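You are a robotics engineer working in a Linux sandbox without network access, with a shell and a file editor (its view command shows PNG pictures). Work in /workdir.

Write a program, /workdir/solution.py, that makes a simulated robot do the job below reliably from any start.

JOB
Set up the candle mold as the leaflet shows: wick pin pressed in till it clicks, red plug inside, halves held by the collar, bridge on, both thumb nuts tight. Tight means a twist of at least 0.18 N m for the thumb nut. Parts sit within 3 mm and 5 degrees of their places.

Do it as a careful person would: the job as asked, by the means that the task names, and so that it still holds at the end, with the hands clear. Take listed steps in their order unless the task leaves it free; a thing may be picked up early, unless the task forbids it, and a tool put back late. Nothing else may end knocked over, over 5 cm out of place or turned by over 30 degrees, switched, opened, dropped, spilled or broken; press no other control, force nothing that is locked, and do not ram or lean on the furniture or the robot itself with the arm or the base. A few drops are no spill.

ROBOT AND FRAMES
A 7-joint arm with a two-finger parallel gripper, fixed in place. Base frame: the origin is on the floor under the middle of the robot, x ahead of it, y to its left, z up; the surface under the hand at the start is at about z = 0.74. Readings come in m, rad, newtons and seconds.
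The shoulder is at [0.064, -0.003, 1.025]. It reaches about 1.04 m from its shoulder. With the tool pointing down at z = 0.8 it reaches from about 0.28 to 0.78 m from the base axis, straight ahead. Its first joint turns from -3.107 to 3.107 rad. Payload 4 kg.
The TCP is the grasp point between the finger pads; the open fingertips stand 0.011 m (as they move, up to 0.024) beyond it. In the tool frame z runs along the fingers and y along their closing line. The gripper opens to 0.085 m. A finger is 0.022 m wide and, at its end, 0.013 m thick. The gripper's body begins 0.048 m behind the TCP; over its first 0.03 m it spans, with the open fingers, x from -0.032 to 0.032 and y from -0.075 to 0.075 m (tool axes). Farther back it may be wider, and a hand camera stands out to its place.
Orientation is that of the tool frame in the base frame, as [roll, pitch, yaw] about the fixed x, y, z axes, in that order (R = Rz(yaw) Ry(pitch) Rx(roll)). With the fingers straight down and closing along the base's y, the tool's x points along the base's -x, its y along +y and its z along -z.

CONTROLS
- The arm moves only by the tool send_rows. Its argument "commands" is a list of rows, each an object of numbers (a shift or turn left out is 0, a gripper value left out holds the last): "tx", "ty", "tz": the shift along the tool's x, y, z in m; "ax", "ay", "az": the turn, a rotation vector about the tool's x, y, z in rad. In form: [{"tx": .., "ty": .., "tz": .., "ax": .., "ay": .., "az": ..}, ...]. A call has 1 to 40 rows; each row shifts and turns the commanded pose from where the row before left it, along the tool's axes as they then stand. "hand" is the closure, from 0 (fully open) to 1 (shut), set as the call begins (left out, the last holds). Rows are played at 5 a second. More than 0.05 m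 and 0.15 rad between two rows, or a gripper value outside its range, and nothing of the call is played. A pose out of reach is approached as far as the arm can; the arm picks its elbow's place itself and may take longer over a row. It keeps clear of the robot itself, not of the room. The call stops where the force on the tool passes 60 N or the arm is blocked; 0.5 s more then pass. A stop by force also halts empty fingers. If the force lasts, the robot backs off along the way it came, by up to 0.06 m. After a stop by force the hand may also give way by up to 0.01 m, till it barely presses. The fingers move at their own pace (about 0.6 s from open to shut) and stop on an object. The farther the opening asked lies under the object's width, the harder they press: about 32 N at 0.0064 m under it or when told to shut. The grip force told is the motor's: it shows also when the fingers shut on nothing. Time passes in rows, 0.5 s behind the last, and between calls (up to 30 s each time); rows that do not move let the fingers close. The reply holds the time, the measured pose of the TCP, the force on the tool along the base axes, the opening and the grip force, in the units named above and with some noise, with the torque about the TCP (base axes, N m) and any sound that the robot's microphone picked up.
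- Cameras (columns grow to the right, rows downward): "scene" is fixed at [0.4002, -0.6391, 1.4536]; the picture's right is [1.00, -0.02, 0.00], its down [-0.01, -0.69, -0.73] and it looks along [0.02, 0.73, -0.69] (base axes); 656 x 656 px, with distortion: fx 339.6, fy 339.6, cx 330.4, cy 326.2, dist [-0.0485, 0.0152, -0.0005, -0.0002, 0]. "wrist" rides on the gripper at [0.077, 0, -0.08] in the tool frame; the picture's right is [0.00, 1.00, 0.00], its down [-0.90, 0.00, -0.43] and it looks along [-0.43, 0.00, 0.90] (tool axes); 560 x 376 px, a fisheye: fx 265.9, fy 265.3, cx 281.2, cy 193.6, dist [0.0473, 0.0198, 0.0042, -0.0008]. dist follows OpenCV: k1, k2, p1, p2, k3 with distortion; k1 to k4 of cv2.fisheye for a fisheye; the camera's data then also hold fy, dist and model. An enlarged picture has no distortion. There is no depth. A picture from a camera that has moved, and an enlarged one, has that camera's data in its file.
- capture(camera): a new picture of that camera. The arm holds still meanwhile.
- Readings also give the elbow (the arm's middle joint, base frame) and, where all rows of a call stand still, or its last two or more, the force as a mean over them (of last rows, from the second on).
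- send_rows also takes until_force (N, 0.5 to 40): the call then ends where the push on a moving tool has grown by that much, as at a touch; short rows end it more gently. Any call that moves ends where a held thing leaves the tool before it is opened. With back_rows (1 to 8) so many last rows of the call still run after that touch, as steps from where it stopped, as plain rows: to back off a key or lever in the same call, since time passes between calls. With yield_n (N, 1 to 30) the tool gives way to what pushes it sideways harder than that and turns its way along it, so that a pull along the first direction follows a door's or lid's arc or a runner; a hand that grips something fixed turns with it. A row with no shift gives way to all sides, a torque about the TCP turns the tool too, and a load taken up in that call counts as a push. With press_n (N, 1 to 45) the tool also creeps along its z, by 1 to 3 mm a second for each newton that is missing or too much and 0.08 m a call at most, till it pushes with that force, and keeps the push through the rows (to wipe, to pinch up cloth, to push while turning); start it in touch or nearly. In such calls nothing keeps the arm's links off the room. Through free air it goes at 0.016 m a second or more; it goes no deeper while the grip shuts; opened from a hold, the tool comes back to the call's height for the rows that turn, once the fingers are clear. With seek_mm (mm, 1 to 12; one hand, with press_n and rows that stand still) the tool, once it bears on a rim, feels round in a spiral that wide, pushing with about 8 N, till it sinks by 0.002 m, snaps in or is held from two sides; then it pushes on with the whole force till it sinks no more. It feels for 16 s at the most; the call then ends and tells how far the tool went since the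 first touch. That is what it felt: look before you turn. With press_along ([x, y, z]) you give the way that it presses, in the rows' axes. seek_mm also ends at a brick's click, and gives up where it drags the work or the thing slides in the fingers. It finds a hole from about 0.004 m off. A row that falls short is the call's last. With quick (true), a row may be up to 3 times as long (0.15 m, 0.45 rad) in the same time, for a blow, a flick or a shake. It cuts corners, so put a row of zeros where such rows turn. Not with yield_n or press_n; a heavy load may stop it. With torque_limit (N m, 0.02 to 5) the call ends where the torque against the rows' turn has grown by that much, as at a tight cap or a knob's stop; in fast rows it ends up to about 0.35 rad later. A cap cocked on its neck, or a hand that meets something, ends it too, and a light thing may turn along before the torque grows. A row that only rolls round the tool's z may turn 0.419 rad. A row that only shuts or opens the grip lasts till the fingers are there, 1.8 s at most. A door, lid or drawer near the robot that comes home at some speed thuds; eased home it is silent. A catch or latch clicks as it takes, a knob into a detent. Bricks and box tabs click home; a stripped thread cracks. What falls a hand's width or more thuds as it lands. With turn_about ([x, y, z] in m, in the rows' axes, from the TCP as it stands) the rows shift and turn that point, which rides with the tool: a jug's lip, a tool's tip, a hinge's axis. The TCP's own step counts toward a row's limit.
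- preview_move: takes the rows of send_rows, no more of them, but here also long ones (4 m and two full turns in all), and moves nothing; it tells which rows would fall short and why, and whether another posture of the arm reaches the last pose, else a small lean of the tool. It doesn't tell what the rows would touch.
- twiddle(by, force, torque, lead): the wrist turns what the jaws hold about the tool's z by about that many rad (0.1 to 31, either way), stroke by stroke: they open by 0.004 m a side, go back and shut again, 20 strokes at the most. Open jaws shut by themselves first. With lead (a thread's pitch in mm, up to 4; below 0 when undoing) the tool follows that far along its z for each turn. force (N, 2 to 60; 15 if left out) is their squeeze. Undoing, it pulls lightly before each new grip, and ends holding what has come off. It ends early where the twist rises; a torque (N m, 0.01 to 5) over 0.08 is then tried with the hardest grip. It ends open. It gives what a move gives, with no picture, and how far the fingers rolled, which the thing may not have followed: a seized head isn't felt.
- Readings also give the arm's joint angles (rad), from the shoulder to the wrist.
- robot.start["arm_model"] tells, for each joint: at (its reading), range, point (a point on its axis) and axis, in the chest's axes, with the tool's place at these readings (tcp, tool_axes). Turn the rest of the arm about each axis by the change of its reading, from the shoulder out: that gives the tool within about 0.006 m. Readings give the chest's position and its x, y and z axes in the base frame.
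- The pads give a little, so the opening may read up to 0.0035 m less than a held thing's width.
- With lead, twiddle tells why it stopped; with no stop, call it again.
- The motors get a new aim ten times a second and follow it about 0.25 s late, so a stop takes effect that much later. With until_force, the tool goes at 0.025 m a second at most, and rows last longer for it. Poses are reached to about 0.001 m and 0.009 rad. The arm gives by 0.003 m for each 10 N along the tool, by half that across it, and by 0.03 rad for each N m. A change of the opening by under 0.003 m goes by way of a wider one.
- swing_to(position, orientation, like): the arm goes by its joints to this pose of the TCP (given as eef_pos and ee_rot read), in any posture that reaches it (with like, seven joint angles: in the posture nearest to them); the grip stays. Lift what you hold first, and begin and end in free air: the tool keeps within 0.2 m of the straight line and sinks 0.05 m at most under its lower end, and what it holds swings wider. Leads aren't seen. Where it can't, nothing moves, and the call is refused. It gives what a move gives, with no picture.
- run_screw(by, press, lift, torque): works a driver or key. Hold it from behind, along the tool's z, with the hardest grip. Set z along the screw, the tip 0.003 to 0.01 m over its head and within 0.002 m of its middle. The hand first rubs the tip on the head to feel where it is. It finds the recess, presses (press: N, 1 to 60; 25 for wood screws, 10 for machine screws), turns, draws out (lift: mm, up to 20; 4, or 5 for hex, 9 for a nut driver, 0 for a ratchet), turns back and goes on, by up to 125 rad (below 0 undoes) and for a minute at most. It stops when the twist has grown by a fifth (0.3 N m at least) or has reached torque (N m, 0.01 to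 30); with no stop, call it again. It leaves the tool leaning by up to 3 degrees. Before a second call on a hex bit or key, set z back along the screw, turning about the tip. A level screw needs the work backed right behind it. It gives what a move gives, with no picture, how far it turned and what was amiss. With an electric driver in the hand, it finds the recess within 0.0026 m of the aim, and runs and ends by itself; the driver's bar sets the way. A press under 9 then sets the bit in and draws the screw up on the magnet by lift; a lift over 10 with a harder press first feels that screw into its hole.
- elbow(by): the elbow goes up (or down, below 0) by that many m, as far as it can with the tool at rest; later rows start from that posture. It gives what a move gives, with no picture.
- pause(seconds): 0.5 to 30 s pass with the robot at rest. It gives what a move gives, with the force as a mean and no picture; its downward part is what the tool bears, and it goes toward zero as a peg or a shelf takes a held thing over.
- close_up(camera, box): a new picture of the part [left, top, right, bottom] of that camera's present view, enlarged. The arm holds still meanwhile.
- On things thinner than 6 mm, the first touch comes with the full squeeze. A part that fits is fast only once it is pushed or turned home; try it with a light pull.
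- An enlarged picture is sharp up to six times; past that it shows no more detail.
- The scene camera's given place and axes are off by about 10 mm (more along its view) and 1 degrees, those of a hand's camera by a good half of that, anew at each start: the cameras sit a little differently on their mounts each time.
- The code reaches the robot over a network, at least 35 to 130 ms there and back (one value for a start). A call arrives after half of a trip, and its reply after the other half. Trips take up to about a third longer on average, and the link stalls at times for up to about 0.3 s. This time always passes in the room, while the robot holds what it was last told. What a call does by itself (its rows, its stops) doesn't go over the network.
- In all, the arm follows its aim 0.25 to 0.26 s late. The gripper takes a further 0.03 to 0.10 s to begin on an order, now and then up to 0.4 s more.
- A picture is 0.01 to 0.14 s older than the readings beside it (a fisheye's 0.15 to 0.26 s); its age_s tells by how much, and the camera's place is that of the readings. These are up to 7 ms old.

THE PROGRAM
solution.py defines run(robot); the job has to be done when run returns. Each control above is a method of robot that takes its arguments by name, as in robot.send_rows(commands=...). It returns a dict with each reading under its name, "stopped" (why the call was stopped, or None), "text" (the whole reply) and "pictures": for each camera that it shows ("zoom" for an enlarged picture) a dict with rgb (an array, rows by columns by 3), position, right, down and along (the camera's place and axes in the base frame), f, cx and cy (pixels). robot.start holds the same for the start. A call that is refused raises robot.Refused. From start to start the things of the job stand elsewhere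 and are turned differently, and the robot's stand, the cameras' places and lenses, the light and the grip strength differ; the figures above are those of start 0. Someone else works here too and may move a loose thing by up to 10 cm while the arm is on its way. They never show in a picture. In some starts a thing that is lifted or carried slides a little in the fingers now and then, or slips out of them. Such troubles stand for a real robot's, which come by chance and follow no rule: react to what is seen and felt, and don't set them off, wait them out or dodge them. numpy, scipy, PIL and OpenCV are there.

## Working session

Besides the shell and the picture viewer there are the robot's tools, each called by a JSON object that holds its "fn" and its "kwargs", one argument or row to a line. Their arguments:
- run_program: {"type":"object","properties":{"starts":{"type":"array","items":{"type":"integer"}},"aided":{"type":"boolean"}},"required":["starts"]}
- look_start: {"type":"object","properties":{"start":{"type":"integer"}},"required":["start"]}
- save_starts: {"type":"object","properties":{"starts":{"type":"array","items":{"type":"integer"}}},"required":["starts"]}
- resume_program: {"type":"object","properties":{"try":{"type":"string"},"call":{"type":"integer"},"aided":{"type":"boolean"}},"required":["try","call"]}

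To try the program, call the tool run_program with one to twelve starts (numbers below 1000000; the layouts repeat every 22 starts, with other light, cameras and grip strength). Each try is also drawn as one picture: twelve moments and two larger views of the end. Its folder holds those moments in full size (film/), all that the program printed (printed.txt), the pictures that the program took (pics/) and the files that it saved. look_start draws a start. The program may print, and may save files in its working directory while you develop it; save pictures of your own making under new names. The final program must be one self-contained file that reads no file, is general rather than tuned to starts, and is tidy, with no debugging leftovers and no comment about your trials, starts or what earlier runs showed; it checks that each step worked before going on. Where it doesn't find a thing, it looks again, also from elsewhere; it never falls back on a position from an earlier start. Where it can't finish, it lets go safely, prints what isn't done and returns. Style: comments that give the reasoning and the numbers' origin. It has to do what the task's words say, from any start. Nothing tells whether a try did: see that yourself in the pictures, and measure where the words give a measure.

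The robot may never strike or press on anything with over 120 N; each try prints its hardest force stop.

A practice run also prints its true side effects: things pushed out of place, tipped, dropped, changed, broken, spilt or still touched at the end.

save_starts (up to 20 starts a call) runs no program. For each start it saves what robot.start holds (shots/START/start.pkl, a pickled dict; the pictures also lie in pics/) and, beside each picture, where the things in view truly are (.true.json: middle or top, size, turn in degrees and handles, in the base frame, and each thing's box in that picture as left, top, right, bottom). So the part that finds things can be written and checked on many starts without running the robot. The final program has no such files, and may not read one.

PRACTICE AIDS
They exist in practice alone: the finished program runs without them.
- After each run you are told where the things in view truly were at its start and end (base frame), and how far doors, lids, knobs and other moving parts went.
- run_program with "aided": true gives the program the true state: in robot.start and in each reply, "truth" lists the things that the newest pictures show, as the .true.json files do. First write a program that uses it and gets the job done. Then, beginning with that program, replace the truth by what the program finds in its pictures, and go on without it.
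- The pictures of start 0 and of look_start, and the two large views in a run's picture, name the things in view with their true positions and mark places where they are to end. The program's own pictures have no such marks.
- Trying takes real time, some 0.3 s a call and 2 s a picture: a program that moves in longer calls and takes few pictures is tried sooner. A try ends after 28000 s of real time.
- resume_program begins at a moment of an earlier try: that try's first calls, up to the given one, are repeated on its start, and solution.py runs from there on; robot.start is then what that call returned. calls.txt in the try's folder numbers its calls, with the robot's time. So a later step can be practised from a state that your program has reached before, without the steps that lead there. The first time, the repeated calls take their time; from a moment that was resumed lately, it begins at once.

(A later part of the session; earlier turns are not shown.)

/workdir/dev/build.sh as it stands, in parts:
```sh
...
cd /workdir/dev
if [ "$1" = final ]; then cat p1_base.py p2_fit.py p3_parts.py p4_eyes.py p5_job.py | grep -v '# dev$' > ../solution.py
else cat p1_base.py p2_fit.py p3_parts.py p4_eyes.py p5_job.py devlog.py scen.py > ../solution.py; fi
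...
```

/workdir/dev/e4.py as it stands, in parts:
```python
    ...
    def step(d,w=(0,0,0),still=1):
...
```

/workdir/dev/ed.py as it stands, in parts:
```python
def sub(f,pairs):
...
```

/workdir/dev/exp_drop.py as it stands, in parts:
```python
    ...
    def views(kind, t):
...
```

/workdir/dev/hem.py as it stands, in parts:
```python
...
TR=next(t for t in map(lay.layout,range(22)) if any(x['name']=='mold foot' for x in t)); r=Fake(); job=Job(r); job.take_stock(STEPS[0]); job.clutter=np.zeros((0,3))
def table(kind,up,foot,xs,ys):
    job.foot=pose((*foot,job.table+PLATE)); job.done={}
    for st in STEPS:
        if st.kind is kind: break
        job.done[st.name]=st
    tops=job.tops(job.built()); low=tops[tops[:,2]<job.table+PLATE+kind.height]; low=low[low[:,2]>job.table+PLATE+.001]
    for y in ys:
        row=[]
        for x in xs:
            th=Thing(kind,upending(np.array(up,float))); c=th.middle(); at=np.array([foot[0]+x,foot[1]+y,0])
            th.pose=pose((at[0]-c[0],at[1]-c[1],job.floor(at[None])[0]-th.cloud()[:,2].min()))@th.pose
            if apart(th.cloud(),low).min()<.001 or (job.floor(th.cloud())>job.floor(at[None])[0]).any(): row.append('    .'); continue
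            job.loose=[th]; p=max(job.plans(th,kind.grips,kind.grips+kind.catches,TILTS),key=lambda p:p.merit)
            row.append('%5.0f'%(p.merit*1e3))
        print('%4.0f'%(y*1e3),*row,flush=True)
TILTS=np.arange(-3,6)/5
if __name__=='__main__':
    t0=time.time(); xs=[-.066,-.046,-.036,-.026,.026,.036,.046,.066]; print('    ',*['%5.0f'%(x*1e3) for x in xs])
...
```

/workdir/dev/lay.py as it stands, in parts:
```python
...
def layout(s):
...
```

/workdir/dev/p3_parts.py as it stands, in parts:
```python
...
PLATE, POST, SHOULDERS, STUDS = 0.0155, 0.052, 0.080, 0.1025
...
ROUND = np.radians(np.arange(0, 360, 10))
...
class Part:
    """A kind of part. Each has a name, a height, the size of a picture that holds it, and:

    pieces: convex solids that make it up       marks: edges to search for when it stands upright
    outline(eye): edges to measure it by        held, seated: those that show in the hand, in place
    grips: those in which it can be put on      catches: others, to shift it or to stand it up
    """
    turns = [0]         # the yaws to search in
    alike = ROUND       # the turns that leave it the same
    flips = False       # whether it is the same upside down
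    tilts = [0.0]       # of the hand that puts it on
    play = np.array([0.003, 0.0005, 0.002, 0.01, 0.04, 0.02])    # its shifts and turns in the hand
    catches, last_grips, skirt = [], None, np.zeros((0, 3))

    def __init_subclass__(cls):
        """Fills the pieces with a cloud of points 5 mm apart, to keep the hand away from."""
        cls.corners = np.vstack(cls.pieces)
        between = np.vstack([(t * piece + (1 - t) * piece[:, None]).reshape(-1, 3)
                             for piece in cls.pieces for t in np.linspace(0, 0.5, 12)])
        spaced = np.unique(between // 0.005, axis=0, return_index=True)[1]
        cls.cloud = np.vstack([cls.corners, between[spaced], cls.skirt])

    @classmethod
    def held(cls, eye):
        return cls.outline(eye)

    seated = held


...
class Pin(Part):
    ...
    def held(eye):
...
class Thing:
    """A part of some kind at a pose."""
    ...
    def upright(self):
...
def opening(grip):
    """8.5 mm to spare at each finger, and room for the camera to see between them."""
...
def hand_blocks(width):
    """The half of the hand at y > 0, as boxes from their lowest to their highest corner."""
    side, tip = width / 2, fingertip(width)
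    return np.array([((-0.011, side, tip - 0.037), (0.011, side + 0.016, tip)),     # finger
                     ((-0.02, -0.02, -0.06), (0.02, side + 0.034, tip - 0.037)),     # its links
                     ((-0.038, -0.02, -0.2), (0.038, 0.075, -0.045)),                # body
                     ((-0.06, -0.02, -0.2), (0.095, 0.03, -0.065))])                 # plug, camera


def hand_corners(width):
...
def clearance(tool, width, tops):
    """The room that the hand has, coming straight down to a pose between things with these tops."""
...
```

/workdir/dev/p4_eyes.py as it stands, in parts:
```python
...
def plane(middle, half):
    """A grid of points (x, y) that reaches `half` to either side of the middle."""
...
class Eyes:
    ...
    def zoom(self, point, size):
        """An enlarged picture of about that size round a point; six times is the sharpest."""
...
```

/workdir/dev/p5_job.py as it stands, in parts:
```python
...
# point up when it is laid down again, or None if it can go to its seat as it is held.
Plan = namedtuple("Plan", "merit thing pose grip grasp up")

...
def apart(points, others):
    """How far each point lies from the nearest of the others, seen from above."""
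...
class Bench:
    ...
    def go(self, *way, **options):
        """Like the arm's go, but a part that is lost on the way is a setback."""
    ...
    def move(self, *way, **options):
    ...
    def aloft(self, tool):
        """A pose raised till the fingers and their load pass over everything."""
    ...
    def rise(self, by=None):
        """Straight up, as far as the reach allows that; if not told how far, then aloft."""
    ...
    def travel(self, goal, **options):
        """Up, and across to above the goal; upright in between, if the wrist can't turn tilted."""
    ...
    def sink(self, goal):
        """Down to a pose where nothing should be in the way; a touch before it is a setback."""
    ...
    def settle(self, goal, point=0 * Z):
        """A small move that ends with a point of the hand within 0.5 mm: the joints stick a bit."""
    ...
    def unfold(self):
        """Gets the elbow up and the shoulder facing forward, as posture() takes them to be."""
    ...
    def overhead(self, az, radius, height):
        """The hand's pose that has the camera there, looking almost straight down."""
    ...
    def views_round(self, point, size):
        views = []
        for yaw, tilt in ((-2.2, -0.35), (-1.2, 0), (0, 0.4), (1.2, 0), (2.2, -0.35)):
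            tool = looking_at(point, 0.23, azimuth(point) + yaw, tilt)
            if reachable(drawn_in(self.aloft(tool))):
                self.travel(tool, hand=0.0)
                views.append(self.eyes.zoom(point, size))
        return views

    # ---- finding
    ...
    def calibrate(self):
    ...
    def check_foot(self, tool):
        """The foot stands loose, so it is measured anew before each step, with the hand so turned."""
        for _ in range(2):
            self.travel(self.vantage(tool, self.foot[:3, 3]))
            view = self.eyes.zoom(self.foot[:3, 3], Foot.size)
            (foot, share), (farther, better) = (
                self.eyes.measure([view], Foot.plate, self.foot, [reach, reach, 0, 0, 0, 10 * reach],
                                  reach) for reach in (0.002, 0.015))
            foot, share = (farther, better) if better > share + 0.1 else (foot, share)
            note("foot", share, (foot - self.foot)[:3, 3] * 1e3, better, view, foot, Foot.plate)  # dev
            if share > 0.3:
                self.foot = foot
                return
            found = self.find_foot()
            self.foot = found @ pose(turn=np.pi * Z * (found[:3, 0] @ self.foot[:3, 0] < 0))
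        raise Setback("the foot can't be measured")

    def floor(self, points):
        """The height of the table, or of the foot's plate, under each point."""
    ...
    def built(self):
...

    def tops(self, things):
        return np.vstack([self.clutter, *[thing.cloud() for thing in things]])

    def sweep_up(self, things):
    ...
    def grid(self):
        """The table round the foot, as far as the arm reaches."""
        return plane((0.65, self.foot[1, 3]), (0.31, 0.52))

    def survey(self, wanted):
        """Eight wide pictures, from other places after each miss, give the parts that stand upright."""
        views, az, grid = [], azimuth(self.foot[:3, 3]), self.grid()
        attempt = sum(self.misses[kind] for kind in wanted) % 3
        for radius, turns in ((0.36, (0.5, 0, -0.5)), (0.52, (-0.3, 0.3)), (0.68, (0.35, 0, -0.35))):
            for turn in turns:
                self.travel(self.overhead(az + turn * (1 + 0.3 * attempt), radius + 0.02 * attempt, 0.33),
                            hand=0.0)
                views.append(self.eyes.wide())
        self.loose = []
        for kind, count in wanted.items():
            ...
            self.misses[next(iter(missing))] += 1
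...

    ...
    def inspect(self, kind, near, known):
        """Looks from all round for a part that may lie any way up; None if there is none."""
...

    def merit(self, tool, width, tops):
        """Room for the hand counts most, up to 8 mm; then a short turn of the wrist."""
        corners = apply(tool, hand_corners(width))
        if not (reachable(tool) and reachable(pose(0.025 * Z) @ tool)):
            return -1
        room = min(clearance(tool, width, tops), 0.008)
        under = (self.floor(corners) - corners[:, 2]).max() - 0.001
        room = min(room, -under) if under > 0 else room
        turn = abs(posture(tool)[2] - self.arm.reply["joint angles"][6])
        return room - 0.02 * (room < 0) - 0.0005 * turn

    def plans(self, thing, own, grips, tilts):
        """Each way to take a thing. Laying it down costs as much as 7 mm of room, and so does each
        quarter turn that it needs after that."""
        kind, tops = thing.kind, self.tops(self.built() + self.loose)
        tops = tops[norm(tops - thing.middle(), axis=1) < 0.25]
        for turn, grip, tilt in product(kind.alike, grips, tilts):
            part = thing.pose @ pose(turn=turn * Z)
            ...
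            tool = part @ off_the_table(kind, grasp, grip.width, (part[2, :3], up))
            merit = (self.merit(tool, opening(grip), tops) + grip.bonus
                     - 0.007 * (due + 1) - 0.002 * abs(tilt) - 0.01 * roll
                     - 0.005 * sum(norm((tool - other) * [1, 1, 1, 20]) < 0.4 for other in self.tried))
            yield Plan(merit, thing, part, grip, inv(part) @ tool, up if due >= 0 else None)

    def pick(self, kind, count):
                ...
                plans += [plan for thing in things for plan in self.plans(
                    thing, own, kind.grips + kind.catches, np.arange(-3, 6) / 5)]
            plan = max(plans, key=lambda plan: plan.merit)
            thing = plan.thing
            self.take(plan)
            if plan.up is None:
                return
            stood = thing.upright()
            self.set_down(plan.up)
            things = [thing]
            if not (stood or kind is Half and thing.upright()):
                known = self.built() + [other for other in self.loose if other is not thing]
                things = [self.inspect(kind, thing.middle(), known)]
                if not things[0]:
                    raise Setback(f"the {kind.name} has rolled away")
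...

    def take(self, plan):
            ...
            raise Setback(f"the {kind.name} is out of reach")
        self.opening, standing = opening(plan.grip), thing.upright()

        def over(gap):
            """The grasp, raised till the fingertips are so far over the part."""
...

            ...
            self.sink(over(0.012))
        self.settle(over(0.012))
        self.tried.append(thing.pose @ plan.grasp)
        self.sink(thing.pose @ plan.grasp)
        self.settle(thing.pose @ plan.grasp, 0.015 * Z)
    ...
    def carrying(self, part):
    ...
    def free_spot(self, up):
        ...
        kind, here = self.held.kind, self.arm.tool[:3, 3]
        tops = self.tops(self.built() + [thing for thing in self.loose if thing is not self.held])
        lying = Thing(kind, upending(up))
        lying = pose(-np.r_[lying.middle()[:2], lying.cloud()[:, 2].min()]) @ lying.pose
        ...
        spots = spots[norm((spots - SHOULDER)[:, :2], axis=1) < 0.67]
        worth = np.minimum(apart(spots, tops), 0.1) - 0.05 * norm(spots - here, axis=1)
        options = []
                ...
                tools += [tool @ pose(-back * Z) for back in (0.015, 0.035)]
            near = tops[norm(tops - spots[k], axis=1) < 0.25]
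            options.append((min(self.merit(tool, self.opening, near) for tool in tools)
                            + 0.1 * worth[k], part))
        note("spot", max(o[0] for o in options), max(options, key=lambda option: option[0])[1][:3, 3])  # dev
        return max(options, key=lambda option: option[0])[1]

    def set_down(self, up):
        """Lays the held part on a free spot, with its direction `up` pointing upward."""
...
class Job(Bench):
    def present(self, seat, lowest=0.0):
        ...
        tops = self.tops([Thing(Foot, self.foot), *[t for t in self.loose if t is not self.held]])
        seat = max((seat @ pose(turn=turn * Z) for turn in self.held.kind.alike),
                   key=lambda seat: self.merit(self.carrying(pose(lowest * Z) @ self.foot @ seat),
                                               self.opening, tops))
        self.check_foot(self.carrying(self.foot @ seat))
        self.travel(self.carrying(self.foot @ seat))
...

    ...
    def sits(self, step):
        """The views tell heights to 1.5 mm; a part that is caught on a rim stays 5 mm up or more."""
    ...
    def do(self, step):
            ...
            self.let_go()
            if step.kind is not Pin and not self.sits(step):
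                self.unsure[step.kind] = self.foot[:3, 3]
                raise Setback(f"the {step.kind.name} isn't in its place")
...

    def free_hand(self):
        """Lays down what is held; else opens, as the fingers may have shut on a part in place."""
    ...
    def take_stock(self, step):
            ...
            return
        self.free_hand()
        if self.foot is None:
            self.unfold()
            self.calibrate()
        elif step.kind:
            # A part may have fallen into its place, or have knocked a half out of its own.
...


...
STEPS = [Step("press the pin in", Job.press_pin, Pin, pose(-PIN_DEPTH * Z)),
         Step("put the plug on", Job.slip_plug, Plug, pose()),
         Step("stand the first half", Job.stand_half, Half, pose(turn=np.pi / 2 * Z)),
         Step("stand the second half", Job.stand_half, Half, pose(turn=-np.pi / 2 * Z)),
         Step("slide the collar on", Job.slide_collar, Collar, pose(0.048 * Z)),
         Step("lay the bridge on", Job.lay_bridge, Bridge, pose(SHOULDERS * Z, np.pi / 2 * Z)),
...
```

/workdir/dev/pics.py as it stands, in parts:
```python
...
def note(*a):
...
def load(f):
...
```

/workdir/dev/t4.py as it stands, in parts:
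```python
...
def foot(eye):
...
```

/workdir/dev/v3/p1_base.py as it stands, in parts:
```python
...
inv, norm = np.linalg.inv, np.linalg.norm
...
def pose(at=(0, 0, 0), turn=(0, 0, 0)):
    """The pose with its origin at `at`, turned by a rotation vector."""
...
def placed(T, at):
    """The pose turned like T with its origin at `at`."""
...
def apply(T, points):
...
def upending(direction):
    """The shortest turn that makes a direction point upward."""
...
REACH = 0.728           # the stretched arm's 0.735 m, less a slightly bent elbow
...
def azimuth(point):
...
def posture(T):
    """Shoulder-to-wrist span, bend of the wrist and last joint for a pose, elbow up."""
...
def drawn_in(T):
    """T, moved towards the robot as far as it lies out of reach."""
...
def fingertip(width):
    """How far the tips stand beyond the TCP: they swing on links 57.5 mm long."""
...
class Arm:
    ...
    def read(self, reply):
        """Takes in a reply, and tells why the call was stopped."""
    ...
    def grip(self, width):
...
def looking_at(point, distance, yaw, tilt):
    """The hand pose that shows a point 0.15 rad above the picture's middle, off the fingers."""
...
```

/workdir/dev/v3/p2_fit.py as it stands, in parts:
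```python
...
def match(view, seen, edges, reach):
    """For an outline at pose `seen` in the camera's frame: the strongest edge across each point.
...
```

```bash
cd /workdir; python3 - <<'E'
import re,glob,numpy as np
rows=[]
for f in glob.glob('runs/0[23]*/notes.txt'):
    for l in open(f):
        m=re.match(r'\[(\d+) t=\d+\] hold (.*?) (\d\.\d+) (\d\.\d+) \[(.*?)\] \[(.*?)\] \| err \[(.*?)\]',l)
        if m:
            s,b=float(m[3]),float(m[4]); e=np.array(m[7].split(),float); mv=np.array(m[5].split(),float)
            rows.append((m[2],s,np.linalg.norm(e),np.linalg.norm(mv),f.split('/')[1],m[1]))
for k in sorted(set(r[0] for r in rows)):
    R=[r for r in rows if r[0]==k]; print(k,len(R),'share pct',np.percentile([r[1] for r in R],[2,10,50]).round(2))
    for r in sorted(R,key=lambda r:r[1])[:9]: print('   %.2f err %.1f move %.1f %s %s'%r[1:])
E
```

```text
bridge 62 share pct [0.57 0.59 0.64]
   0.55 err 0.5 move 0.3 028_start100 402
   0.57 err 1.4 move 0.8 024_start73 484
   0.57 err 0.4 move 0.0 026_start78 418
   0.58 err 1.0 move 0.0 025_start72 657
   0.58 err 1.3 move 0.6 026_start79 335
   0.59 err 0.3 move 0.4 032_start114 458
   0.59 err 0.7 move 0.5 032_start108 607
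   0.59 err 0.9 move 0.6 032_start111 657
   0.60 err 0.6 move 0.5 032_start114 512
collar 56 share pct [0.65 0.7  0.75]
   0.46 err 1.1 move 3.3 026_start77 591
   0.65 err 0.9 move 0.4 032_start111 536
   0.67 err 0.6 move 0.7 029_start106 241
   0.68 err 0.8 move 1.0 029_start105 525
   0.69 err 0.8 move 1.6 026_start77 583
   0.70 err 0.2 move 0.1 032_start108 561
   0.70 err 0.6 move 8.6 021_start25 211
   0.71 err 0.9 move 0.4 025_start74 364
   0.71 err 0.8 move 0.3 025_start72 586
mold half 177 share pct [0.38 0.67 0.82]
   0.31 err 14.4 move 6.5 032_start113 271
   0.34 err 13.8 move 6.5 024_start70 847
   0.34 err 8.5 move 6.7 032_start113 266
   0.35 err 9.1 move 7.4 021_start25 184
   0.41 err 5.5 move 7.2 024_start70 852
   0.42 err 4.3 move 0.4 024_start70 826
   0.43 err 4.4 move 0.8 024_start70 821
   0.46 err 4.5 move 0.5 024_start70 831
   0.47 err 5.8 move 0.8 024_start70 843
red plug 64 share pct [0.46 0.51 0.68]
   0.46 err 0.9 move 1.1 026_start76 192
   0.46 err 0.6 move 0.8 032_start114 78
   0.47 err 1.6 move 0.5 024_start70 248
   0.48 err 0.7 move 0.9 026_start77 282
   0.48 err 1.0 move 0.8 029_start103 297
   0.48 err 0.3 move 0.7 032_start112 296
   0.50 err 0.7 move 1.1 025_start74 160
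   0.54 err 0.5 move 1.3 032_start112 83
   0.54 err 0.4 move 0.9 025_start75 160
thumb nut 138 share pct [0.53 0.58 0.93]
   0.50 err 3.2 move 0.9 032_start110 601
   0.52 err 3.1 move 0.3 029_start104 710
   0.53 err 2.4 move 1.2 032_start110 594
   0.53 err 3.2 move 3.5 029_start104 766
   0.55 err 1.5 move 1.9 032_start110 549
   0.55 err 1.0 move 0.9 032_start110 576
   0.55 err 2.7 move 0.3 029_start104 680
   0.55 err 1.9 move 0.9 029_start104 714
   0.55 err 2.1 move 1.8 029_start104 722
wick pin 108 share pct [0.59 0.7  0.89]
   0.56 err 3.7 move 3.0 026_start76 132
   0.56 err 1.5 move 5.1 024_start71 82
   0.59 err 2.0 move 3.2 026_start76 127
   0.60 err 1.6 move 0.2 026_start76 101
   0.60 err 0.6 move 0.8 024_start71 42
   0.61 err 0.6 move 1.3 026_start78 209
   0.64 err 1.0 move 1.9 032_start111 65
   0.66 err 0.9 move 0.8 026_start76 105
   0.68 err 1.8 move 1.3 026_start76 123
```

```bash
cd /workdir; python3 - <<'E'
import pickle,numpy as np
np.set_printoptions(precision=2,suppress=True)
L=pickle.load(open('runs/032_start109/log.pkl','rb'))
for i in list(range(128,156))+list(range(160,540,25))+list(range(550,563)):
    n,kw,r=L[i]
    if 'eef_pos' in r: print(i,n,len(kw.get('commands',[])),np.array(r['eef_pos']),np.array(r['ee_rot']),np.array(r['joint angles']),r['elbow'],r['stopped'])
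print(L[0][2]['arm_model'])
E
```

```text
129 send_rows 6 [0.7  0.14 0.9 ] [3.14 0.   1.57] [ 0.    1.06 -0.74  0.76  0.63  1.49  1.09] [0.4218, -0.0081, 1.2363] None
131 send_rows 32 [0.33 0.01 0.97] [ 3.14  0.35 -2.03] [-0.49 -0.05 -0.13  2.23 -0.43  0.98 -1.42] [0.0381, 0.0064, 1.4461] None
133 send_rows 13 [0.34 0.06 0.98] [ 3.14 -0.   -1.03] [-0.19  0.03 -0.39  2.06  0.01  1.05 -1.23] [0.071, -0.0077, 1.4441] None
135 send_rows 20 [0.34 0.04 0.98] [ 3.14 -0.    1.37] [-0.26  0.03 -0.4   2.06  0.01  1.05  1.22] [0.071, -0.0077, 1.4441] None
137 send_rows 13 [0.31 0.07 0.98] [-3.14  0.35  2.37] [ 0.01 -0.06 -0.63  2.22  0.38  0.95  1.51] [0.0318, -0.0073, 1.4465] None
139 send_rows 30 [0.3  0.05 0.9 ] [-3.14  0.   -1.04] [-0.07  0.08 -0.28  2.32  0.03  0.74 -1.27] [0.0945, -0.0056, 1.4439] None
141 send_rows 20 [0.3  0.03 0.9 ] [-3.14  0.    1.36] [-0.3   0.1  -0.46  2.31  0.07  0.74  1.15] [0.0976, -0.0172, 1.4423] None
143 send_rows 31 [ 0.33 -0.02  0.97] [-3.14  0.35 -2.15] [-0.47 -0.06  0.01  2.23 -0.42  0.97 -1.43] [0.0359, 0.0055, 1.4451] None
145 send_rows 12 [0.34 0.02 0.98] [-3.14  0.01 -1.16] [-0.18  0.03 -0.26  2.05  0.    1.06 -1.23] [0.0716, -0.0088, 1.4465] None
147 send_rows 20 [0.34 0.   0.98] [ 3.14 -0.    1.25] [-0.25  0.03 -0.27  2.06  0.01  1.05  1.23] [0.0657, -0.0099, 1.4447] None
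149 send_rows 13 [0.32 0.04 0.98] [-3.14  0.35  2.25] [ 0.02 -0.05 -0.52  2.22  0.4   0.96  1.47] [0.0358, -0.0075, 1.4456] None
151 send_rows 29 [0.3  0.05 0.9 ] [ 3.14  0.   -1.03] [ 0.    0.09 -0.2   2.31  0.02  0.75 -1.25] [0.0932, -0.005, 1.4425] None
153 send_rows 20 [0.3  0.03 0.9 ] [3.14 0.   1.35] [-0.22  0.09 -0.36  2.32  0.05  0.74  1.18] [0.0943, -0.0178, 1.4433] None
155 send_rows 29 [0.33 0.05 0.98] [ 3.14  0.35 -1.92] [-0.18 -0.04  0.04  2.21 -0.43  0.97 -1.45] [0.0438, -0.0002, 1.4457] None
185 send_rows 14 [ 0.69 -0.25  0.98] [ 3.14 -0.    0.83] [-0.36  1.06  0.15  0.33 -0.13  1.76  1.24] [0.4028, -0.1359, 1.2306] None
235 send_rows 20 [0.37 0.03 0.98] [ 3.14 -0.    1.34] [ 0.39  0.09  0.32  1.99 -0.04  1.06  1.28] [0.101, 0.0103, 1.4431] None
285 send_rows 15 [0.25 0.3  0.97] [-3.14 -0.35  1.01] [ 1.45 -0.03  0.45  2.23  0.02  0.59 -0.01] [0.0649, -0.0126, 1.4447] None
335 send_rows 20 [0.36 0.01 0.98] [-3.14 -0.    1.28] [ 1.16  0.11  1.24  2.05 -0.12  1.07  1.41] [0.0902, 0.0423, 1.4432] None
360 send_rows 1 [ 0.7  -0.29  0.9 ] [-3.13 -0.   -1.64] [-0.24  1.24  1.31  0.4  -1.21  1.77 -1.01] [0.4466, -0.1028, 1.1525] None
385 send_rows 7 [0.6  0.33 0.97] [ 3.14 -0.35  0.56] [ 1.2   0.95  1.44  1.38 -1.18  1.3   0.74] [0.195, 0.3182, 1.2652] None
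410 send_rows 13 [0.34 0.09 0.98] [-3.14 -0.   -0.92] [ 1.42  0.86  2.05  2.06 -0.74  1.57 -0.1 ] [0.1236, 0.3174, 1.2937] None
435 send_rows 13 [0.37 0.07 0.98] [-3.14  0.   -1.01] [ 1.34  0.76  1.92  2.01 -0.72  1.48 -0.23] [0.145, 0.2854, 1.3233] None
485 send_rows 32 [0.33 0.01 0.98] [-3.14  0.35 -2.02] [-0.02 -0.08  0.32  2.25 -0.4   0.96 -1.46] [0.0297, -0.007, 1.4415] None
535 send_rows 20 [0.35 0.07 0.98] [-3.14 -0.    1.48] [ 1.41  0.11  1.29  2.05 -0.12  1.07  1.42] [0.0778, 0.0492, 1.445] None
551 send_rows 15 [0.25 0.3  0.97] [ 3.14 -0.35  1.01] [ 1.95 -0.04  0.94  2.24  0.06  0.57 -0.04] [0.0713, -0.0057, 1.4463] None
553 send_rows 9 [0.41 0.07 0.97] [ 3.14 -0.35  0.2 ] [ 1.54 -0.13  1.26  2.24  0.27  0.61 -0.27] [0.0681, -0.0475, 1.4434] None
555 send_rows 9 [ 0.35 -0.2   0.97] [ 3.14 -0.35 -0.59] [ 0.97 -0.29  1.35  2.23  0.55  0.69 -0.55] [0.0051, -0.1002, 1.4284] None
557 send_rows 8 [ 0.55 -0.14  0.97] [-3.14 -0.35 -0.28] [ 2.04 -0.58  1.97  1.81  0.81  0.86 -0.67] [0.176, -0.1953, 1.382] None
559 send_rows 14 [0.46 0.33 0.97] [ 3.14 -0.35  0.69] [ 2.99 -0.63  1.89  1.79  0.88  0.93 -0.72] [0.3008, -0.0249, 1.367] None
561 send_rows 7 [0.49 0.37 0.97] [-3.14 -0.35  0.7 ] [ 3.06 -0.96  1.58  1.65  1.23  1.28 -0.89] [0.3993, -0.0177, 1.2733] None
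562 send_rows 3 [0.49 0.37 0.97] [-3.14 -0.35  0.7 ] [ 3.06 -0.95  1.59  1.65  1.23  1.28 -0.89] [0.3993, -0.0177, 1.2733] None
{'at': [-0.12182, 0.4667, 0.65066, 1.24617, -0.27646, 1.51512, -2.40733], 'range': [[-3.05433, 3.05433], [-2.19911, 2.19911], [-3.05433, 3.05433], [0.03491, 2.53073], [-3.05433, 3.05433], [-2.04204, 2.04204], [-3.05433, 3.05433]], 'point': [[0.06, 0.0, -0.1284], [0.0593, -0.0053, 0.0], [0.1525, -0.0232, 0.1879], [0.2505, -0.0301, 0.374], [0.409, -0.1649, 0.3609], [0.4877, -0.2357, 0.3551], [0.4879, -0.2357, 0.1877]], 'axis': [[0.0, 0.0, 1.0], [0.1216, 0.9926, 0.0], [-0.4466, 0.0547, -0.8931], [0.6336, 0.724, -0.2725], [-0.7411, 0.6691, 0.0546], [0.6701, 0.7423, 0.0], [-0.0008, 0.0007, 1.0]], 'slides': [False, False, False, False, False, False, False], 'tcp': [0.488, -0.2358, 0.0456], 'tool_axes': [[-1.0, 0.0001, -0.0008], [0.0001, 1.0, -0.0007], [0.0008, -0.0007, -1.0]]}
```

```bash
cd /workdir/dev; cat mock.py; cat ed.py
```

```text
import sys,json,glob,pickle
import numpy as np
np.set_printoptions(precision=3,suppress=True,linewidth=200)
LOG=[]
def note(*a):
    if a[0] in('take',): LOG.append('%s m=%.1f r=%.3f tilt=%.2f w=%.0f%s'%(a[1],a[2]*1e3,norm(a[3][:2]-SHOULDER[:2]),a[5],a[6].width*1e3,'' if a[7] is None else ' up=%s'%a[7].round(1)))
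    if a[0]=='setback': LOG.append('SETBACK m=0 '+a[2])
for f in('p1_base','p2_fit','p3_parts','p4_eyes','p5_job'): exec(open(f+'.py').read())
K={'mold plug':Plug,'mold half':Half,'mold collar':Collar,'wick bridge':Bridge,'thumb nut':Nut,'wick pin':Pin,'mold foot':Foot}
class Fake:
    Refused=ValueError
    def __init__(s): s.T=placed(hand(np.pi),np.array([.3175,.3326,.987])); s.w=.085; s.t=0; s.start=s.r()
    def r(s,**k): return {'eef_pos':s.T[:3,3],'ee_rot':Rotation.from_matrix(s.T[:3,:3]).as_euler('xyz'),'gripper_width':s.w,'stopped':None,'text':'heard: snap' if any(f.function=='press_pin' for f in inspect.stack(0)) else '','ft_force':[0,0,0],'joint angles':[azimuth(s.T[:3,3]),0,0,0,0,0,posture(s.T)[2]],**k}
    def send_rows(s,commands,hand=None,**k):
        assert 0<len(commands)<=40
        for c in commands:
            v=[c.get(n,0) for n in('tx','ty','tz','ax','ay','az')]; assert norm(v[:3])<=.05 and norm(v[3:])<=.15
            s.T=s.T@pose(v[:3],v[3:]); sp,b,j=posture(s.T); s.t+=.2
            if sp>.7345 or not .15<b<2.15 or abs(j)>3.0:
                m='  !! posture %.3f %.2f %.2f in %s'%(sp,b,j,[f.function for f in inspect.stack(0)[2:7]])
                if not LOG or LOG[-1][-30:]!=m[-30:]: LOG.append(m)
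        s.t+=.8
        if hand is not None:
            s.w=OPEN*(1-hand)
            if hand==1: s.w=next((f.frame.f_locals['plan'].grip.width for f in inspect.stack(0) if f.function=='take'),.005)
        return s.r()
    def twiddle(s,**k): return s.r(stopped='torque')
import inspect
Eyes.wide=lambda s:None; Eyes.zoom=lambda s,*a:None
Eyes.measure=lambda s,v,o,g,*a:(g,1.0); Eyes.calibrate=lambda s,v,f:(f,1.0)
def clutter(s,*a): return np.vstack([[0,0,0]]+[np.array(ring(t['size'][0]/2,12))+[*t['centre'][:2],.77] for t in TR if 'clay' in t['name']])
Eyes.clutter=clutter
def search(s,views,kind,grid,z,count):
    out=[]
    for t in TR:
        if K.get(t['name']) is kind:
            a=np.radians(t['yaw'])+(kind is Foot)*np.pi/2; out.append(pose((*t['centre'][:2],z),a*Z)@pose(-0.0115*X*(kind is Half)))
    return out
Eyes.search=search
for n in map(int,sys.argv[1:]) if sys.argv[1:] else range(22):
    import lay; TR=lay.layout(n)
    if not any(t['name']=='mold foot' for t in TR): TR.append({'name':'mold foot','yaw':-90,'centre':np.array([t['centre'] for t in TR if t['name']=='wick pin'][0])-[.069,.236,0]})
    LOG.clear(); r=Fake(); print(n,end=' '); run(r); print('   t=%.0f'%r.t,' | '.join(l for l in LOG if 'tilt=0.00' not in l and 'tilt=-0.00' not in l or float(l.split('m=')[1].split()[0])<8))
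def sub(f,pairs):
    s=open(f).read()
    for a,b in pairs:
        assert s.count(a)==1,(f,a,s.count(a))
        s=s.replace(a,b)
    open(f,'w').write(s)
```

```bash
cd /workdir/dev; cp -r /workdir/dev/v3 /tmp/v3bak 2>/dev/null; mkdir -p v4; cp p*_*.py v4/; nproc; cat > hem2.py <<'E'
import sys
src=open('hem.py').read(); mode=sys.argv.pop(1); exec(src[:src.index("if __name__")])
if 't' in mode: opening=lambda grip: grip.width+0.006
if 'b' in mode:
    def reachable(T):
        span,bend,roll=posture(T); return 0.27<span<REACH and bend<2
if 'h' in mode:
    def hand_blocks(width):
        side, tip = width / 2, fingertip(width)
        return np.array([((-0.011, side, tip - 0.037), (0.011, side + 0.014, tip)),
                     ((-0.02, -0.02, -0.06), (0.02, side + 0.034, tip - 0.037)),
                     ((-0.032, -0.02, -0.2), (0.032, 0.075, -0.048)),
                     ((-0.038, -0.02, -0.2), (0.038, 0.075, -0.078)),
                     ((-0.06, -0.02, -0.2), (0.095, 0.03, -0.065))])
xs=[-.066,-.046,-.036,-.026,.036,.046,.066]; print(mode,*['%5.0f'%(x*1e3) for x in xs])
table(Nut,-Z,(.64,.32),xs,[0,-.025,-.035,-.05,-.066,.035])
E
for m in ____ t___ th__ thb_; do (OMP_NUM_THREADS=1 python3 hem2.py $m > /tmp/hem_$m.txt 2>&1 &) ; done; sleep 200; cat /tmp/hem_*.txt
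```

```text
2
____   -66   -46   -36   -26    36    46    66
   0   -12   -13     .     .     .   -49   -47
 -25   -18   -13     .     .     .   -43   -47
 -35   -18   -20   -40   -43   -44   -39   -47
 -50   -18   -14   -38   -40   -43   -15   -45
t___   -66   -46   -36   -26    36    46    66
   0   -13   -13     .     .     .   -49   -47
 -25   -20   -14     .     .     .   -40   -47
 -35   -20   -15   -22   -42   -42   -17   -47
 -50   -20   -13   -37   -41   -39   -13   -45
th__   -66   -46   -36   -26    36    46    66
   0   -13   -13     .     .     .   -46   -47
 -25   -20   -14     .     .     .   -40   -47
 -35   -20   -15   -21   -42   -41   -17   -47
 -50   -20   -13   -36   -41   -39   -13   -45
thb_   -66   -46   -36   -26    36    46    66
   0   -13   -13     .     .     .   -46   -47
 -25   -13   -12     .     .     .   -40   -47
 -35   -13   -12   -14   -39   -41   -17   -47
```

```bash
cd /workdir; ls runs/032_start108/film; python3 - <<'E'
import cv2,glob
f=sorted(glob.glob('/workdir/runs/032_start108/film/*'))
for x in f: print(x,cv2.imread(x).shape)
E
```

```text
00_0s.png
01_79s.png
02_118s.png
03_191s.png
04_323s.png
05_518s.png
06_761s.png
07_1051s.png
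08_1304s.png
09_1626s.png
10_1933s.png
11_2362s.png
/workdir/runs/032_start108/film/00_0s.png (400, 640, 3)
/workdir/runs/032_start108/film/01_79s.png (400, 640, 3)
/workdir/runs/032_start108/film/02_118s.png (400, 640, 3)
/workdir/runs/032_start108/film/03_191s.png (400, 640, 3)
/workdir/runs/032_start108/film/04_323s.png (400, 640, 3)
/workdir/runs/032_start108/film/05_518s.png (400, 640, 3)
/workdir/runs/032_start108/film/06_761s.png (400, 640, 3)
/workdir/runs/032_start108/film/07_1051s.png (400, 640, 3)
/workdir/runs/032_start108/film/08_1304s.png (400, 640, 3)
/workdir/runs/032_start108/film/09_1626s.png (400, 640, 3)
/workdir/runs/032_start108/film/10_1933s.png (400, 640, 3)
/workdir/runs/032_start108/film/11_2362s.png (400, 640, 3)
```

View /workdir/runs/032_start108/film.png

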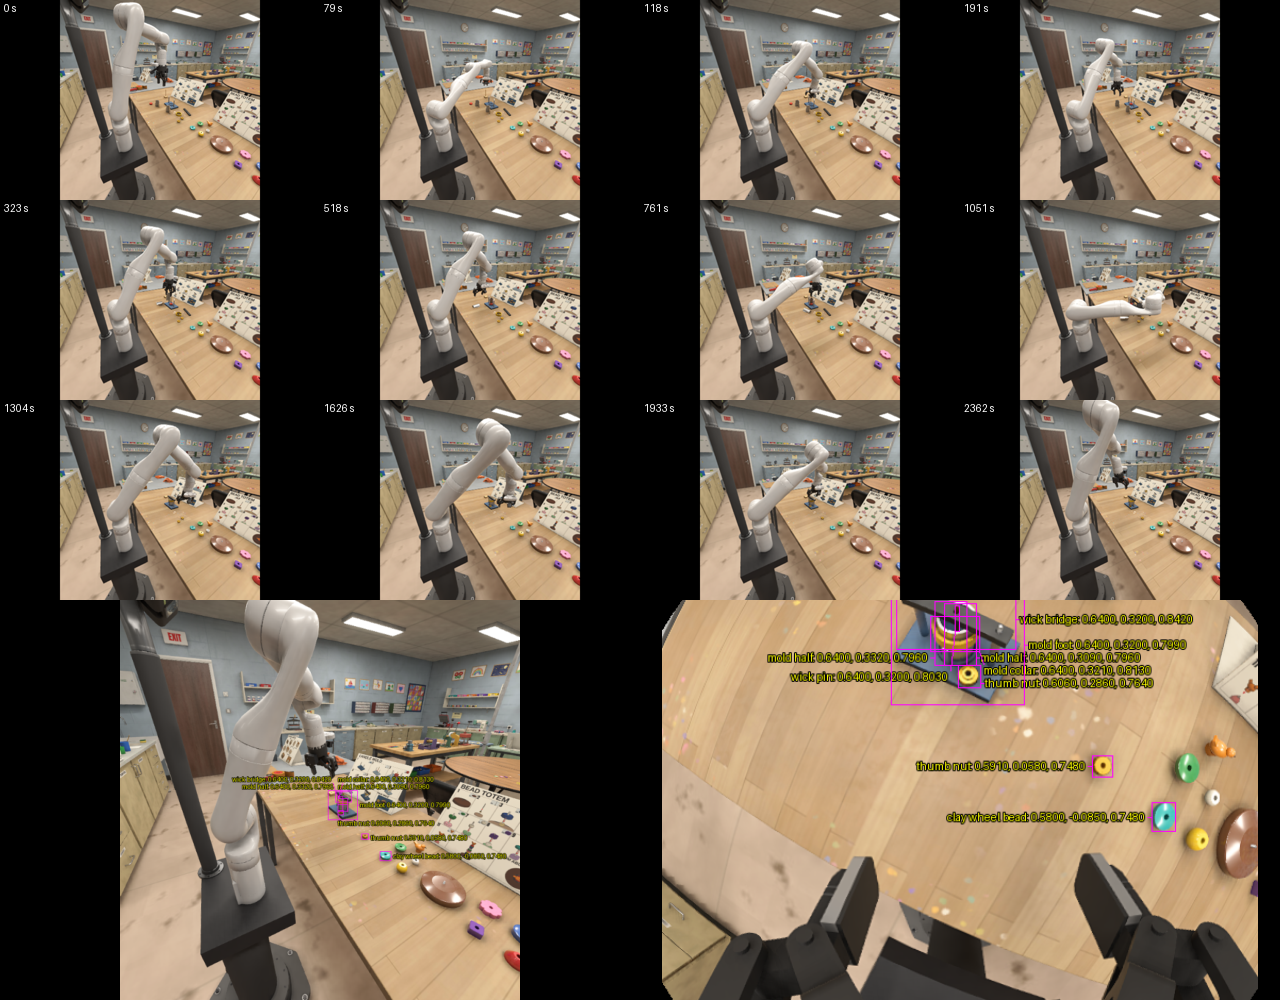

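```bash
cd /workdir/dev; python3 - <<'E'
from ed import sub
sub('p3_parts.py',[
("""                     ((-0.038, -0.02, -0.2), (0.038, 0.075, -0.045)),                # body
                     ((-0.06, -0.02, -0.2), (0.095, 0.03, -0.065))])                 # plug, camera
""","""                     ((-0.034, -0.02, -0.2), (0.034, 0.075, -0.046)),                # body
                     ((-0.05, -0.02, -0.2), (0.05, 0.05, -0.078)),                   # wrist
                     ((0, -0.02, -0.2), (0.095, 0.03, -0.065))])                     # camera
"""),
])
sub('p5_job.py',[
("""Plan = namedtuple("Plan", "merit thing pose grip grasp up")""","""Plan = namedtuple("Plan", "merit room thing pose grip grasp up")"""),
("""        for yaw, tilt in ((-2.2, -0.35), (-1.2, 0), (0, 0.4), (1.2, 0), (2.2, -0.35)):
            tool = looking_at(point, 0.23, azimuth(point) + yaw, tilt)
            if reachable(drawn_in(self.aloft(tool))):
                self.travel(tool, hand=0.0)
                views.append(self.eyes.zoom(point, size))
        return views
""","""        for yaw, slant in ((-2.2, -0.35), (-1.2, 0), (0, 0.4), (1.2, 0), (2.2, -0.35)):
            for tilt in (slant, 0, -0.2):       # near the robot, the slant folds the arm too far
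                tool = looking_at(point, 0.23, azimuth(point) + yaw, tilt)
                if reachable(drawn_in(self.aloft(tool))):
                    self.travel(tool, hand=0.0)
                    views.append(self.eyes.zoom(point, size))
                    break
        return views
"""),
("""        return plane((0.65, self.foot[1, 3]), (0.31, 0.52))""","""        return plane((0.61, self.foot[1, 3]), (0.35, 0.52))"""),
("""        for radius, turns in ((0.36, (0.5, 0, -0.5)), (0.52, (-0.3, 0.3)), (0.68, (0.35, 0, -0.35))):
            for turn in turns:
                self.travel(self.overhead(az + turn * (1 + 0.3 * attempt), radius + 0.02 * attempt, 0.33),
                            hand=0.0)
""","""        for out, turns in ((-0.16, (0.5, 0, -0.5)), (0, (-0.3, 0.3)), (0.16, (0.35, 0, -0.35))):
            for turn in turns:
                self.travel(self.overhead(az + turn * (1 + 0.3 * attempt),
                                          0.52 + out * (1 + 0.15 * attempt), 0.33), hand=0.0)
"""),
("""    def merit(self, tool, width, tops):
        \"\"\"Room for the hand counts most, up to 8 mm; then a short turn of the wrist.\"\"\"
        corners = apply(tool, hand_corners(width))
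        if not (reachable(tool) and reachable(pose(0.025 * Z) @ tool)):
            return -1
        room = min(clearance(tool, width, tops), 0.008)
        under = (self.floor(corners) - corners[:, 2]).max() - 0.001
        room = min(room, -under) if under > 0 else room
        turn = abs(posture(tool)[2] - self.arm.reply["joint angles"][6])
        return room - 0.02 * (room < 0) - 0.0005 * turn
""","""    def room(self, tool, width, tops):
        \"\"\"The room round the hand at a pose, up to 8 mm; -1 if the arm doesn't reach it.\"\"\"
        if not (reachable(tool) and reachable(pose(0.025 * Z) @ tool)):
            return -1
        corners = apply(tool, hand_corners(width))
        over = (corners[:, 2] - self.floor(corners)).min() + 0.001
        return min(clearance(tool, width, tops), over if over < 0 else 0.008)

    def merit(self, tool, room):
        \"\"\"Room for the hand counts most; then a short turn of the wrist.\"\"\"
        turn = abs(posture(tool)[2] - self.arm.reply["joint angles"][6])
        return room - 0.02 * (room < 0) - 0.0005 * turn
"""),
("""    def tops(self, things):
        return np.vstack([self.clutter, *[thing.cloud() for thing in things]])
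""","""    def besides(self, thing):
        return self.built() + [other for other in self.loose if other is not thing]

    def tops(self, things, near=None):
        \"\"\"What the hand has to keep off; it spans 0.25 m at the most round a point near it.\"\"\"
        tops = np.vstack([self.clutter, *[thing.cloud() for thing in things]])
        return tops if near is None else tops[norm(tops - near, axis=1) < 0.25]
"""),
("""        kind, tops = thing.kind, self.tops(self.built() + self.loose)
        tops = tops[norm(tops - thing.middle(), axis=1) < 0.25]
""","""        kind, others = thing.kind, self.tops(self.besides(thing), thing.middle())
        tops = np.vstack([others, thing.cloud()])
"""),
("""            merit = (self.merit(tool, opening(grip), tops) + grip.bonus
                     - 0.007 * (due + 1) - 0.002 * abs(tilt) - 0.01 * roll
                     - 0.005 * sum(norm((tool - other) * [1, 1, 1, 20]) < 0.4 for other in self.tried))
            yield Plan(merit, thing, part, grip, inv(part) @ tool, up if due >= 0 else None)
""","""            room = self.room(tool, opening(grip), tops)
            if room > 0 and clearance(tool, grip.width - 0.006, others) < 0:
                room = -0.003       # the fingers would shut on its neighbour too
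            merit = (self.merit(tool, room) + grip.bonus
                     - 0.007 * (due + 1) - 0.002 * abs(tilt) - 0.01 * roll
                     - 0.005 * sum(norm((tool - other) * [1, 1, 1, 20]) < 0.4 for other in self.tried))
            yield Plan(merit, room, thing, part, grip, inv(part) @ tool, up if due >= 0 else None)

    def shoves(self, thing):
        \"\"\"Each way to push a part 5 cm along with the shut fingers, as (merit, tool, stroke).\"\"\"
        cloud, middle = thing.cloud(), thing.middle()
        others, low = self.tops(self.besides(thing), middle), cloud[:, 2].min()
        tops = np.vstack([others, cloud])
        walls = others[abs(others[:, 2] - low - 0.021) < 0.019]     # 2 to 40 mm up from its underside
        for angle in ROUND[::2]:
            way = pose(turn=angle * Z)[:3, 0]
            # The part may slide along what it leans on, but not into it.
            if min(apart(cloud + along * way, walls).min() for along in (0.015, 0.03, 0.05)) < 0.003:
                continue
            gain = min(apart(middle[None] + 0.05 * way, others)[0], 0.06)
            # The shut tips are 26 mm across: they start 4 mm behind the part and 5 mm up its side.
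            behind = middle + (((cloud - middle) @ way).min() - 0.017) * way
            for yaw, tilt, side in product(ROUND[::9], (-0.3, 0, 0.3), (-0.009, 0, 0.009)):
                tips = np.r_[behind[:2], low + 0.005] + side * np.cross(Z, way)
                tool = placed(hand(angle + yaw, tilt), tips) @ pose(-fingertip(0) * Z)
                room = self.room(tool, 0, tops)
                if room > 0:
                    room = min(room, *(self.room(pose(along * way) @ tool, 0, others)
                                       for along in (0.025, 0.05)))
                if room > 0:
                    yield self.merit(tool, room) + 0.2 * (gain - abs(side)), tool, 0.05 * way

    def shove(self, thing):
        \"\"\"Pushes a part out from where the fingers don't get round it. Tells if there was a way.\"\"\"
        best = max(self.shoves(thing), key=lambda shove: shove[0], default=None)
        if best is None or thing.kind is Pin and thing.upright():
            return False
        _, tool, stroke = best
        note("shove", thing.kind.name, best[0], tool[:3, 3], tool[:3, 2], stroke * 1e3)  # dev
        self.unsure[thing.kind], self.tried = thing.middle(), []
        self.travel(tool, hand=1.0)
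        self.sink(tool)
        self.go(pose(stroke) @ tool, step=0.004, until_force=3)
        thing.pose = pose((self.arm.tool - tool)[:3, 3]) @ thing.pose
        self.move(pose(-0.1 * stroke) @ self.arm.tool)
        self.rise()
        return True
"""),
("""                    thing, own, kind.grips + kind.catches, np.arange(-3, 6) / 5)]
            plan = max(plans, key=lambda plan: plan.merit)
            thing = plan.thing
            self.take(plan)
            if plan.up is None:
                return
            stood = thing.upright()
            self.set_down(plan.up)
            things = [thing]
            if not (stood or kind is Half and thing.upright()):
                known = self.built() + [other for other in self.loose if other is not thing]
                things = [self.inspect(kind, thing.middle(), known)]
""","""                    thing, own, kind.grips + kind.last_grips + kind.catches, np.arange(-3, 6) / 5)]
            plan = max(plans, key=lambda plan: plan.merit)
            thing, known = plan.thing, False
            # The hand's boxes are some 3 mm too large; each grasp that fails asks for more room.
            if plan.room > 0.003 * (len(self.tried) - 1) or not self.shove(thing):
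                self.take(plan)
                if plan.up is None:
                    return
                stood = thing.upright()
                self.set_down(plan.up)
                known = stood or kind is Half and thing.upright()
            things = [thing]
            if not known:
                things = [self.inspect(kind, thing.middle(), self.besides(thing))]
"""),
("""        self.opening, standing = opening(plan.grip), thing.upright()
""","""        self.opening, standing = opening(plan.grip), thing.upright()
        self.tried.append(thing.pose @ plan.grasp)
"""),
("""        self.settle(over(0.012))
        self.tried.append(thing.pose @ plan.grasp)
""","""        self.settle(over(0.012))
"""),
("""        if share > 0.3:
            self.hold = inv(self.arm.tool) @ found
""","""        if share > 0.44:        # a fit to the edges of a neighbour gets up to 0.4
            self.hold = inv(self.arm.tool) @ found
"""),
("""        tops = self.tops(self.built() + [thing for thing in self.loose if thing is not self.held])
        lying""","""        others = self.besides(self.held)
        lying"""),
("""np.minimum(apart(spots, tops), 0.1)""","""np.minimum(apart(spots, self.tops(others)), 0.1)"""),
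("""            near = tops[norm(tops - spots[k], axis=1) < 0.25]
            options.append((min(self.merit(tool, self.opening, near) for tool in tools)
                            + 0.1 * worth[k], part))
""","""            tops = self.tops(others, spots[k])
            merit = min(self.merit(tool, self.room(tool, self.opening, tops)) for tool in tools)
            options.append((merit + 0.1 * worth[k], part))
"""),
("""        seat = max((seat @ pose(turn=turn * Z) for turn in self.held.kind.alike),
                   key=lambda seat: self.merit(self.carrying(pose(lowest * Z) @ self.foot @ seat),
                                               self.opening, tops))
""","""
        def merit(seat):
            tool = self.carrying(pose(lowest * Z) @ self.foot @ seat)
            return self.merit(tool, self.room(tool, self.opening, tops))

        seat = max((seat @ pose(turn=turn * Z) for turn in self.held.kind.alike), key=merit)
"""),
("""            if step.kind is not Pin and not self.sits(step):
""","""            # One half may push the other out of its place.
            halves = [other for other in self.done.values() if other.kind is step.kind is Half]
            if step.kind is not Pin and not all(map(self.sits, [step, *halves])):
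"""),
("""        self.free_hand()
        if self.foot is None:
            self.unfold()
            self.calibrate()
""","""        self.free_hand()
        self.unfold()
        if self.foot is None:
            self.calibrate()
"""),
])
sub('p3_parts.py',[("catches, last_grips, skirt = [], None, np.zeros((0, 3))","catches, last_grips, skirt = [], [], np.zeros((0, 3))")])
E
cat > hem3.py <<'E'
import sys
src=open('hem.py').read(); args=sys.argv[1:]; del sys.argv[1:]; exec(src[:src.index("def table")])
def table(kind,up,foot,xs,ys):
    job.foot=pose((*foot,job.table+PLATE)); job.done={}
    for st in STEPS:
        if st.kind is kind: break
        job.done[st.name]=st
    tops=job.tops(job.built()); low=tops[tops[:,2]<job.table+PLATE+kind.height]; low=low[low[:,2]>job.table+PLATE+.001]
    print(kind.name,up,foot); print('    ',*['%7.0f'%(x*1e3) for x in xs])
    for y in ys:
        row=[]
        for x in xs:
            th=Thing(kind,upending(np.array(up,float))); c=th.middle(); at=np.array([foot[0]+x,foot[1]+y,0])
            th.pose=pose((at[0]-c[0],at[1]-c[1],job.floor(at[None])[0]-th.cloud()[:,2].min()))@th.pose
            if apart(th.cloud(),low).min()<.001 or (job.floor(th.cloud())>job.floor(at[None])[0]).any(): row.append('      .'); continue
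            job.loose=[th]; p=max(job.plans(th,kind.grips,kind.grips+kind.catches,np.arange(-3,6)/5),key=lambda p:p.merit)
            s='' if p.room>0 else max(job.shoves(th),key=lambda s:s[0],default=None)
            row.append('%3.0f%4s'%(p.room*1e3,'' if s=='' else '/XX' if s is None else '/%.0f'%(s[0]*1e3)))
        print('%4.0f'%(y*1e3),*row,flush=True)
xs=[-.066,-.046,-.036,-.026,.026,.036,.046,.066]
t0=time.time(); table(Nut,-Z,eval(args[0]),xs,[0,-.025,-.035,-.05,-.066,.035]); print(time.time()-t0)
E
(OMP_NUM_THREADS=1 python3 hem3.py '(.64,.32)' > /tmp/h1.txt 2>&1 &); OMP_NUM_THREADS=1 python3 hem3.py '(.74,.12)'; sleep 20; cat /tmp/h1.txt
```

```text
thumb nut [-0. -0. -1.] (0.74, 0.12)
         -66     -46     -36     -26      26      36      46      66
   0  -4  /3   2           .       .       .       . -15 /XX -12 /XX
 -25  -5  /4   2           .       .       .       . -18 /XX -13 /XX
 -35  -7  /4   4       2      -8  /0 -15 /XX -16 /XX -16 /XX -14 /XX
 -50  -6  /6   3       2      -3  /4  -8 /XX  -8 /XX  -5 /XX -13 /XX
 -66   7       8       5       2      -8 /XX  -7 /XX  -3 /XX -12 /XX
  35   5       4       2      -4 /-0 -19 /XX -20 /XX -15 /XX -12 /XX
209.11753034591675
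thumb nut [-0. -0. -1.] (0.64, 0.32)
         -66     -46     -36     -26      26      36      46      66
   0   4       3           .       .       .       . -11 /XX   3    
 -25   5       2           .       .       .       .  -6 /-0   3    
 -35   5       2      -4  /2  -7 /-0  -8 /XX  -7 /XX  -2  /1   3    
 -50   5       2       0      -4  /4  -4 /XX  -7 /XX   1       3    
 -66   7       6       3      -3  /8   2       3       6       5    
  35   4       4       2      -4 /-0 -19 /XX -13 /XX  -5 /XX -13 /XX
203.2719156742096
```

```bash
cd /workdir/dev; python3 - <<'E'
from ed import sub
sub('p5_job.py',[
("""            # The shut tips are 26 mm across: they start 4 mm behind the part and 5 mm up its side.
            behind = middle + (((cloud - middle) @ way).min() - 0.017) * way
            for yaw, tilt, side in product(ROUND[::9], (-0.3, 0, 0.3), (-0.009, 0, 0.009)):
                tips = np.r_[behind[:2], low + 0.005] + side * np.cross(Z, way)
""","""            # The shut tips are 26 mm across: they start 6 mm behind the part and 3 mm up its side.
            behind = middle + (((cloud - middle) @ way).min() - 0.019) * way
            for yaw, tilt, side in product(ROUND[::9], np.arange(-2, 4) * 0.3, (-0.009, 0, 0.009)):
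                tips = np.r_[behind[:2], low + 0.003 + 0.01 * abs(tilt)] + side * np.cross(Z, way)
"""),
("""                    yield self.merit(tool, room) + 0.2 * (gain - abs(side)), tool, 0.05 * way
""","""                    yield (self.merit(tool, room) + 0.2 * (gain - abs(side)) - 0.002 * abs(tilt),
                           tool, 0.05 * way)
""")])
E
sed -i 's/^xs=.*/xs=[-.036,-.026,.026,.036,.046,.066]/; s/\[0,-.025,-.035,-.05,-.066,.035\]/[0,-.025,-.035,-.05,.035,.05]/' hem3.py
(OMP_NUM_THREADS=1 python3 hem3.py '(.64,.32)' > /tmp/h1.txt 2>&1 &); OMP_NUM_THREADS=1 python3 hem3.py '(.74,.12)'; sleep 30; cat /tmp/h1.txt; python3 - <<'E'
import lay
print([tuple(t['centre'][:2].round(2)) for n in range(22) for t in lay.layout(n) if t['name']=='mold foot'])
E
```

```text
thumb nut [-0. -0. -1.] (0.74, 0.12)
         -36     -26      26      36      46      66
   0       .       .       .       . -15 /XX -12 /XX
 -25       .       .       .       . -18 /XX -13 /XX
 -35   2      -8 /-0 -15 /XX -16 /XX -16 /XX -14 /XX
 -50   2      -3  /4  -8 /XX  -8 /XX  -5 /XX -13 /XX
  35   2      -4 /-0 -19 /XX -20 /XX -15 /XX -12 /XX
  50   2      -3  /4 -11 /XX -15 /XX -17 /XX -12 /XX
180.41287088394165
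thumb nut [-0. -0. -1.] (0.64, 0.32)
         -36     -26      26      36      46      66
   0       .       .       .       . -11 /XX   3    
 -25       .       .       .       .  -6  /1   3    
 -35  -4  /2  -7 /-0  -8 /XX  -7 /XX  -2  /2   3    
 -50   0      -4  /4  -4 /XX  -7 /XX   1       3    
  35   2      -4 /-1 -19 /XX -13 /XX  -5 /XX -13 /XX
  50   2      -1  /4 -14 /XX -11 /XX -15 /XX -12 /XX
194.07291722297668Traceback (most recent call last):
  File "<stdin>", line 2, in <module>
AttributeError: 'list' object has no attribute 'round'. Did you mean: 'count'?
```

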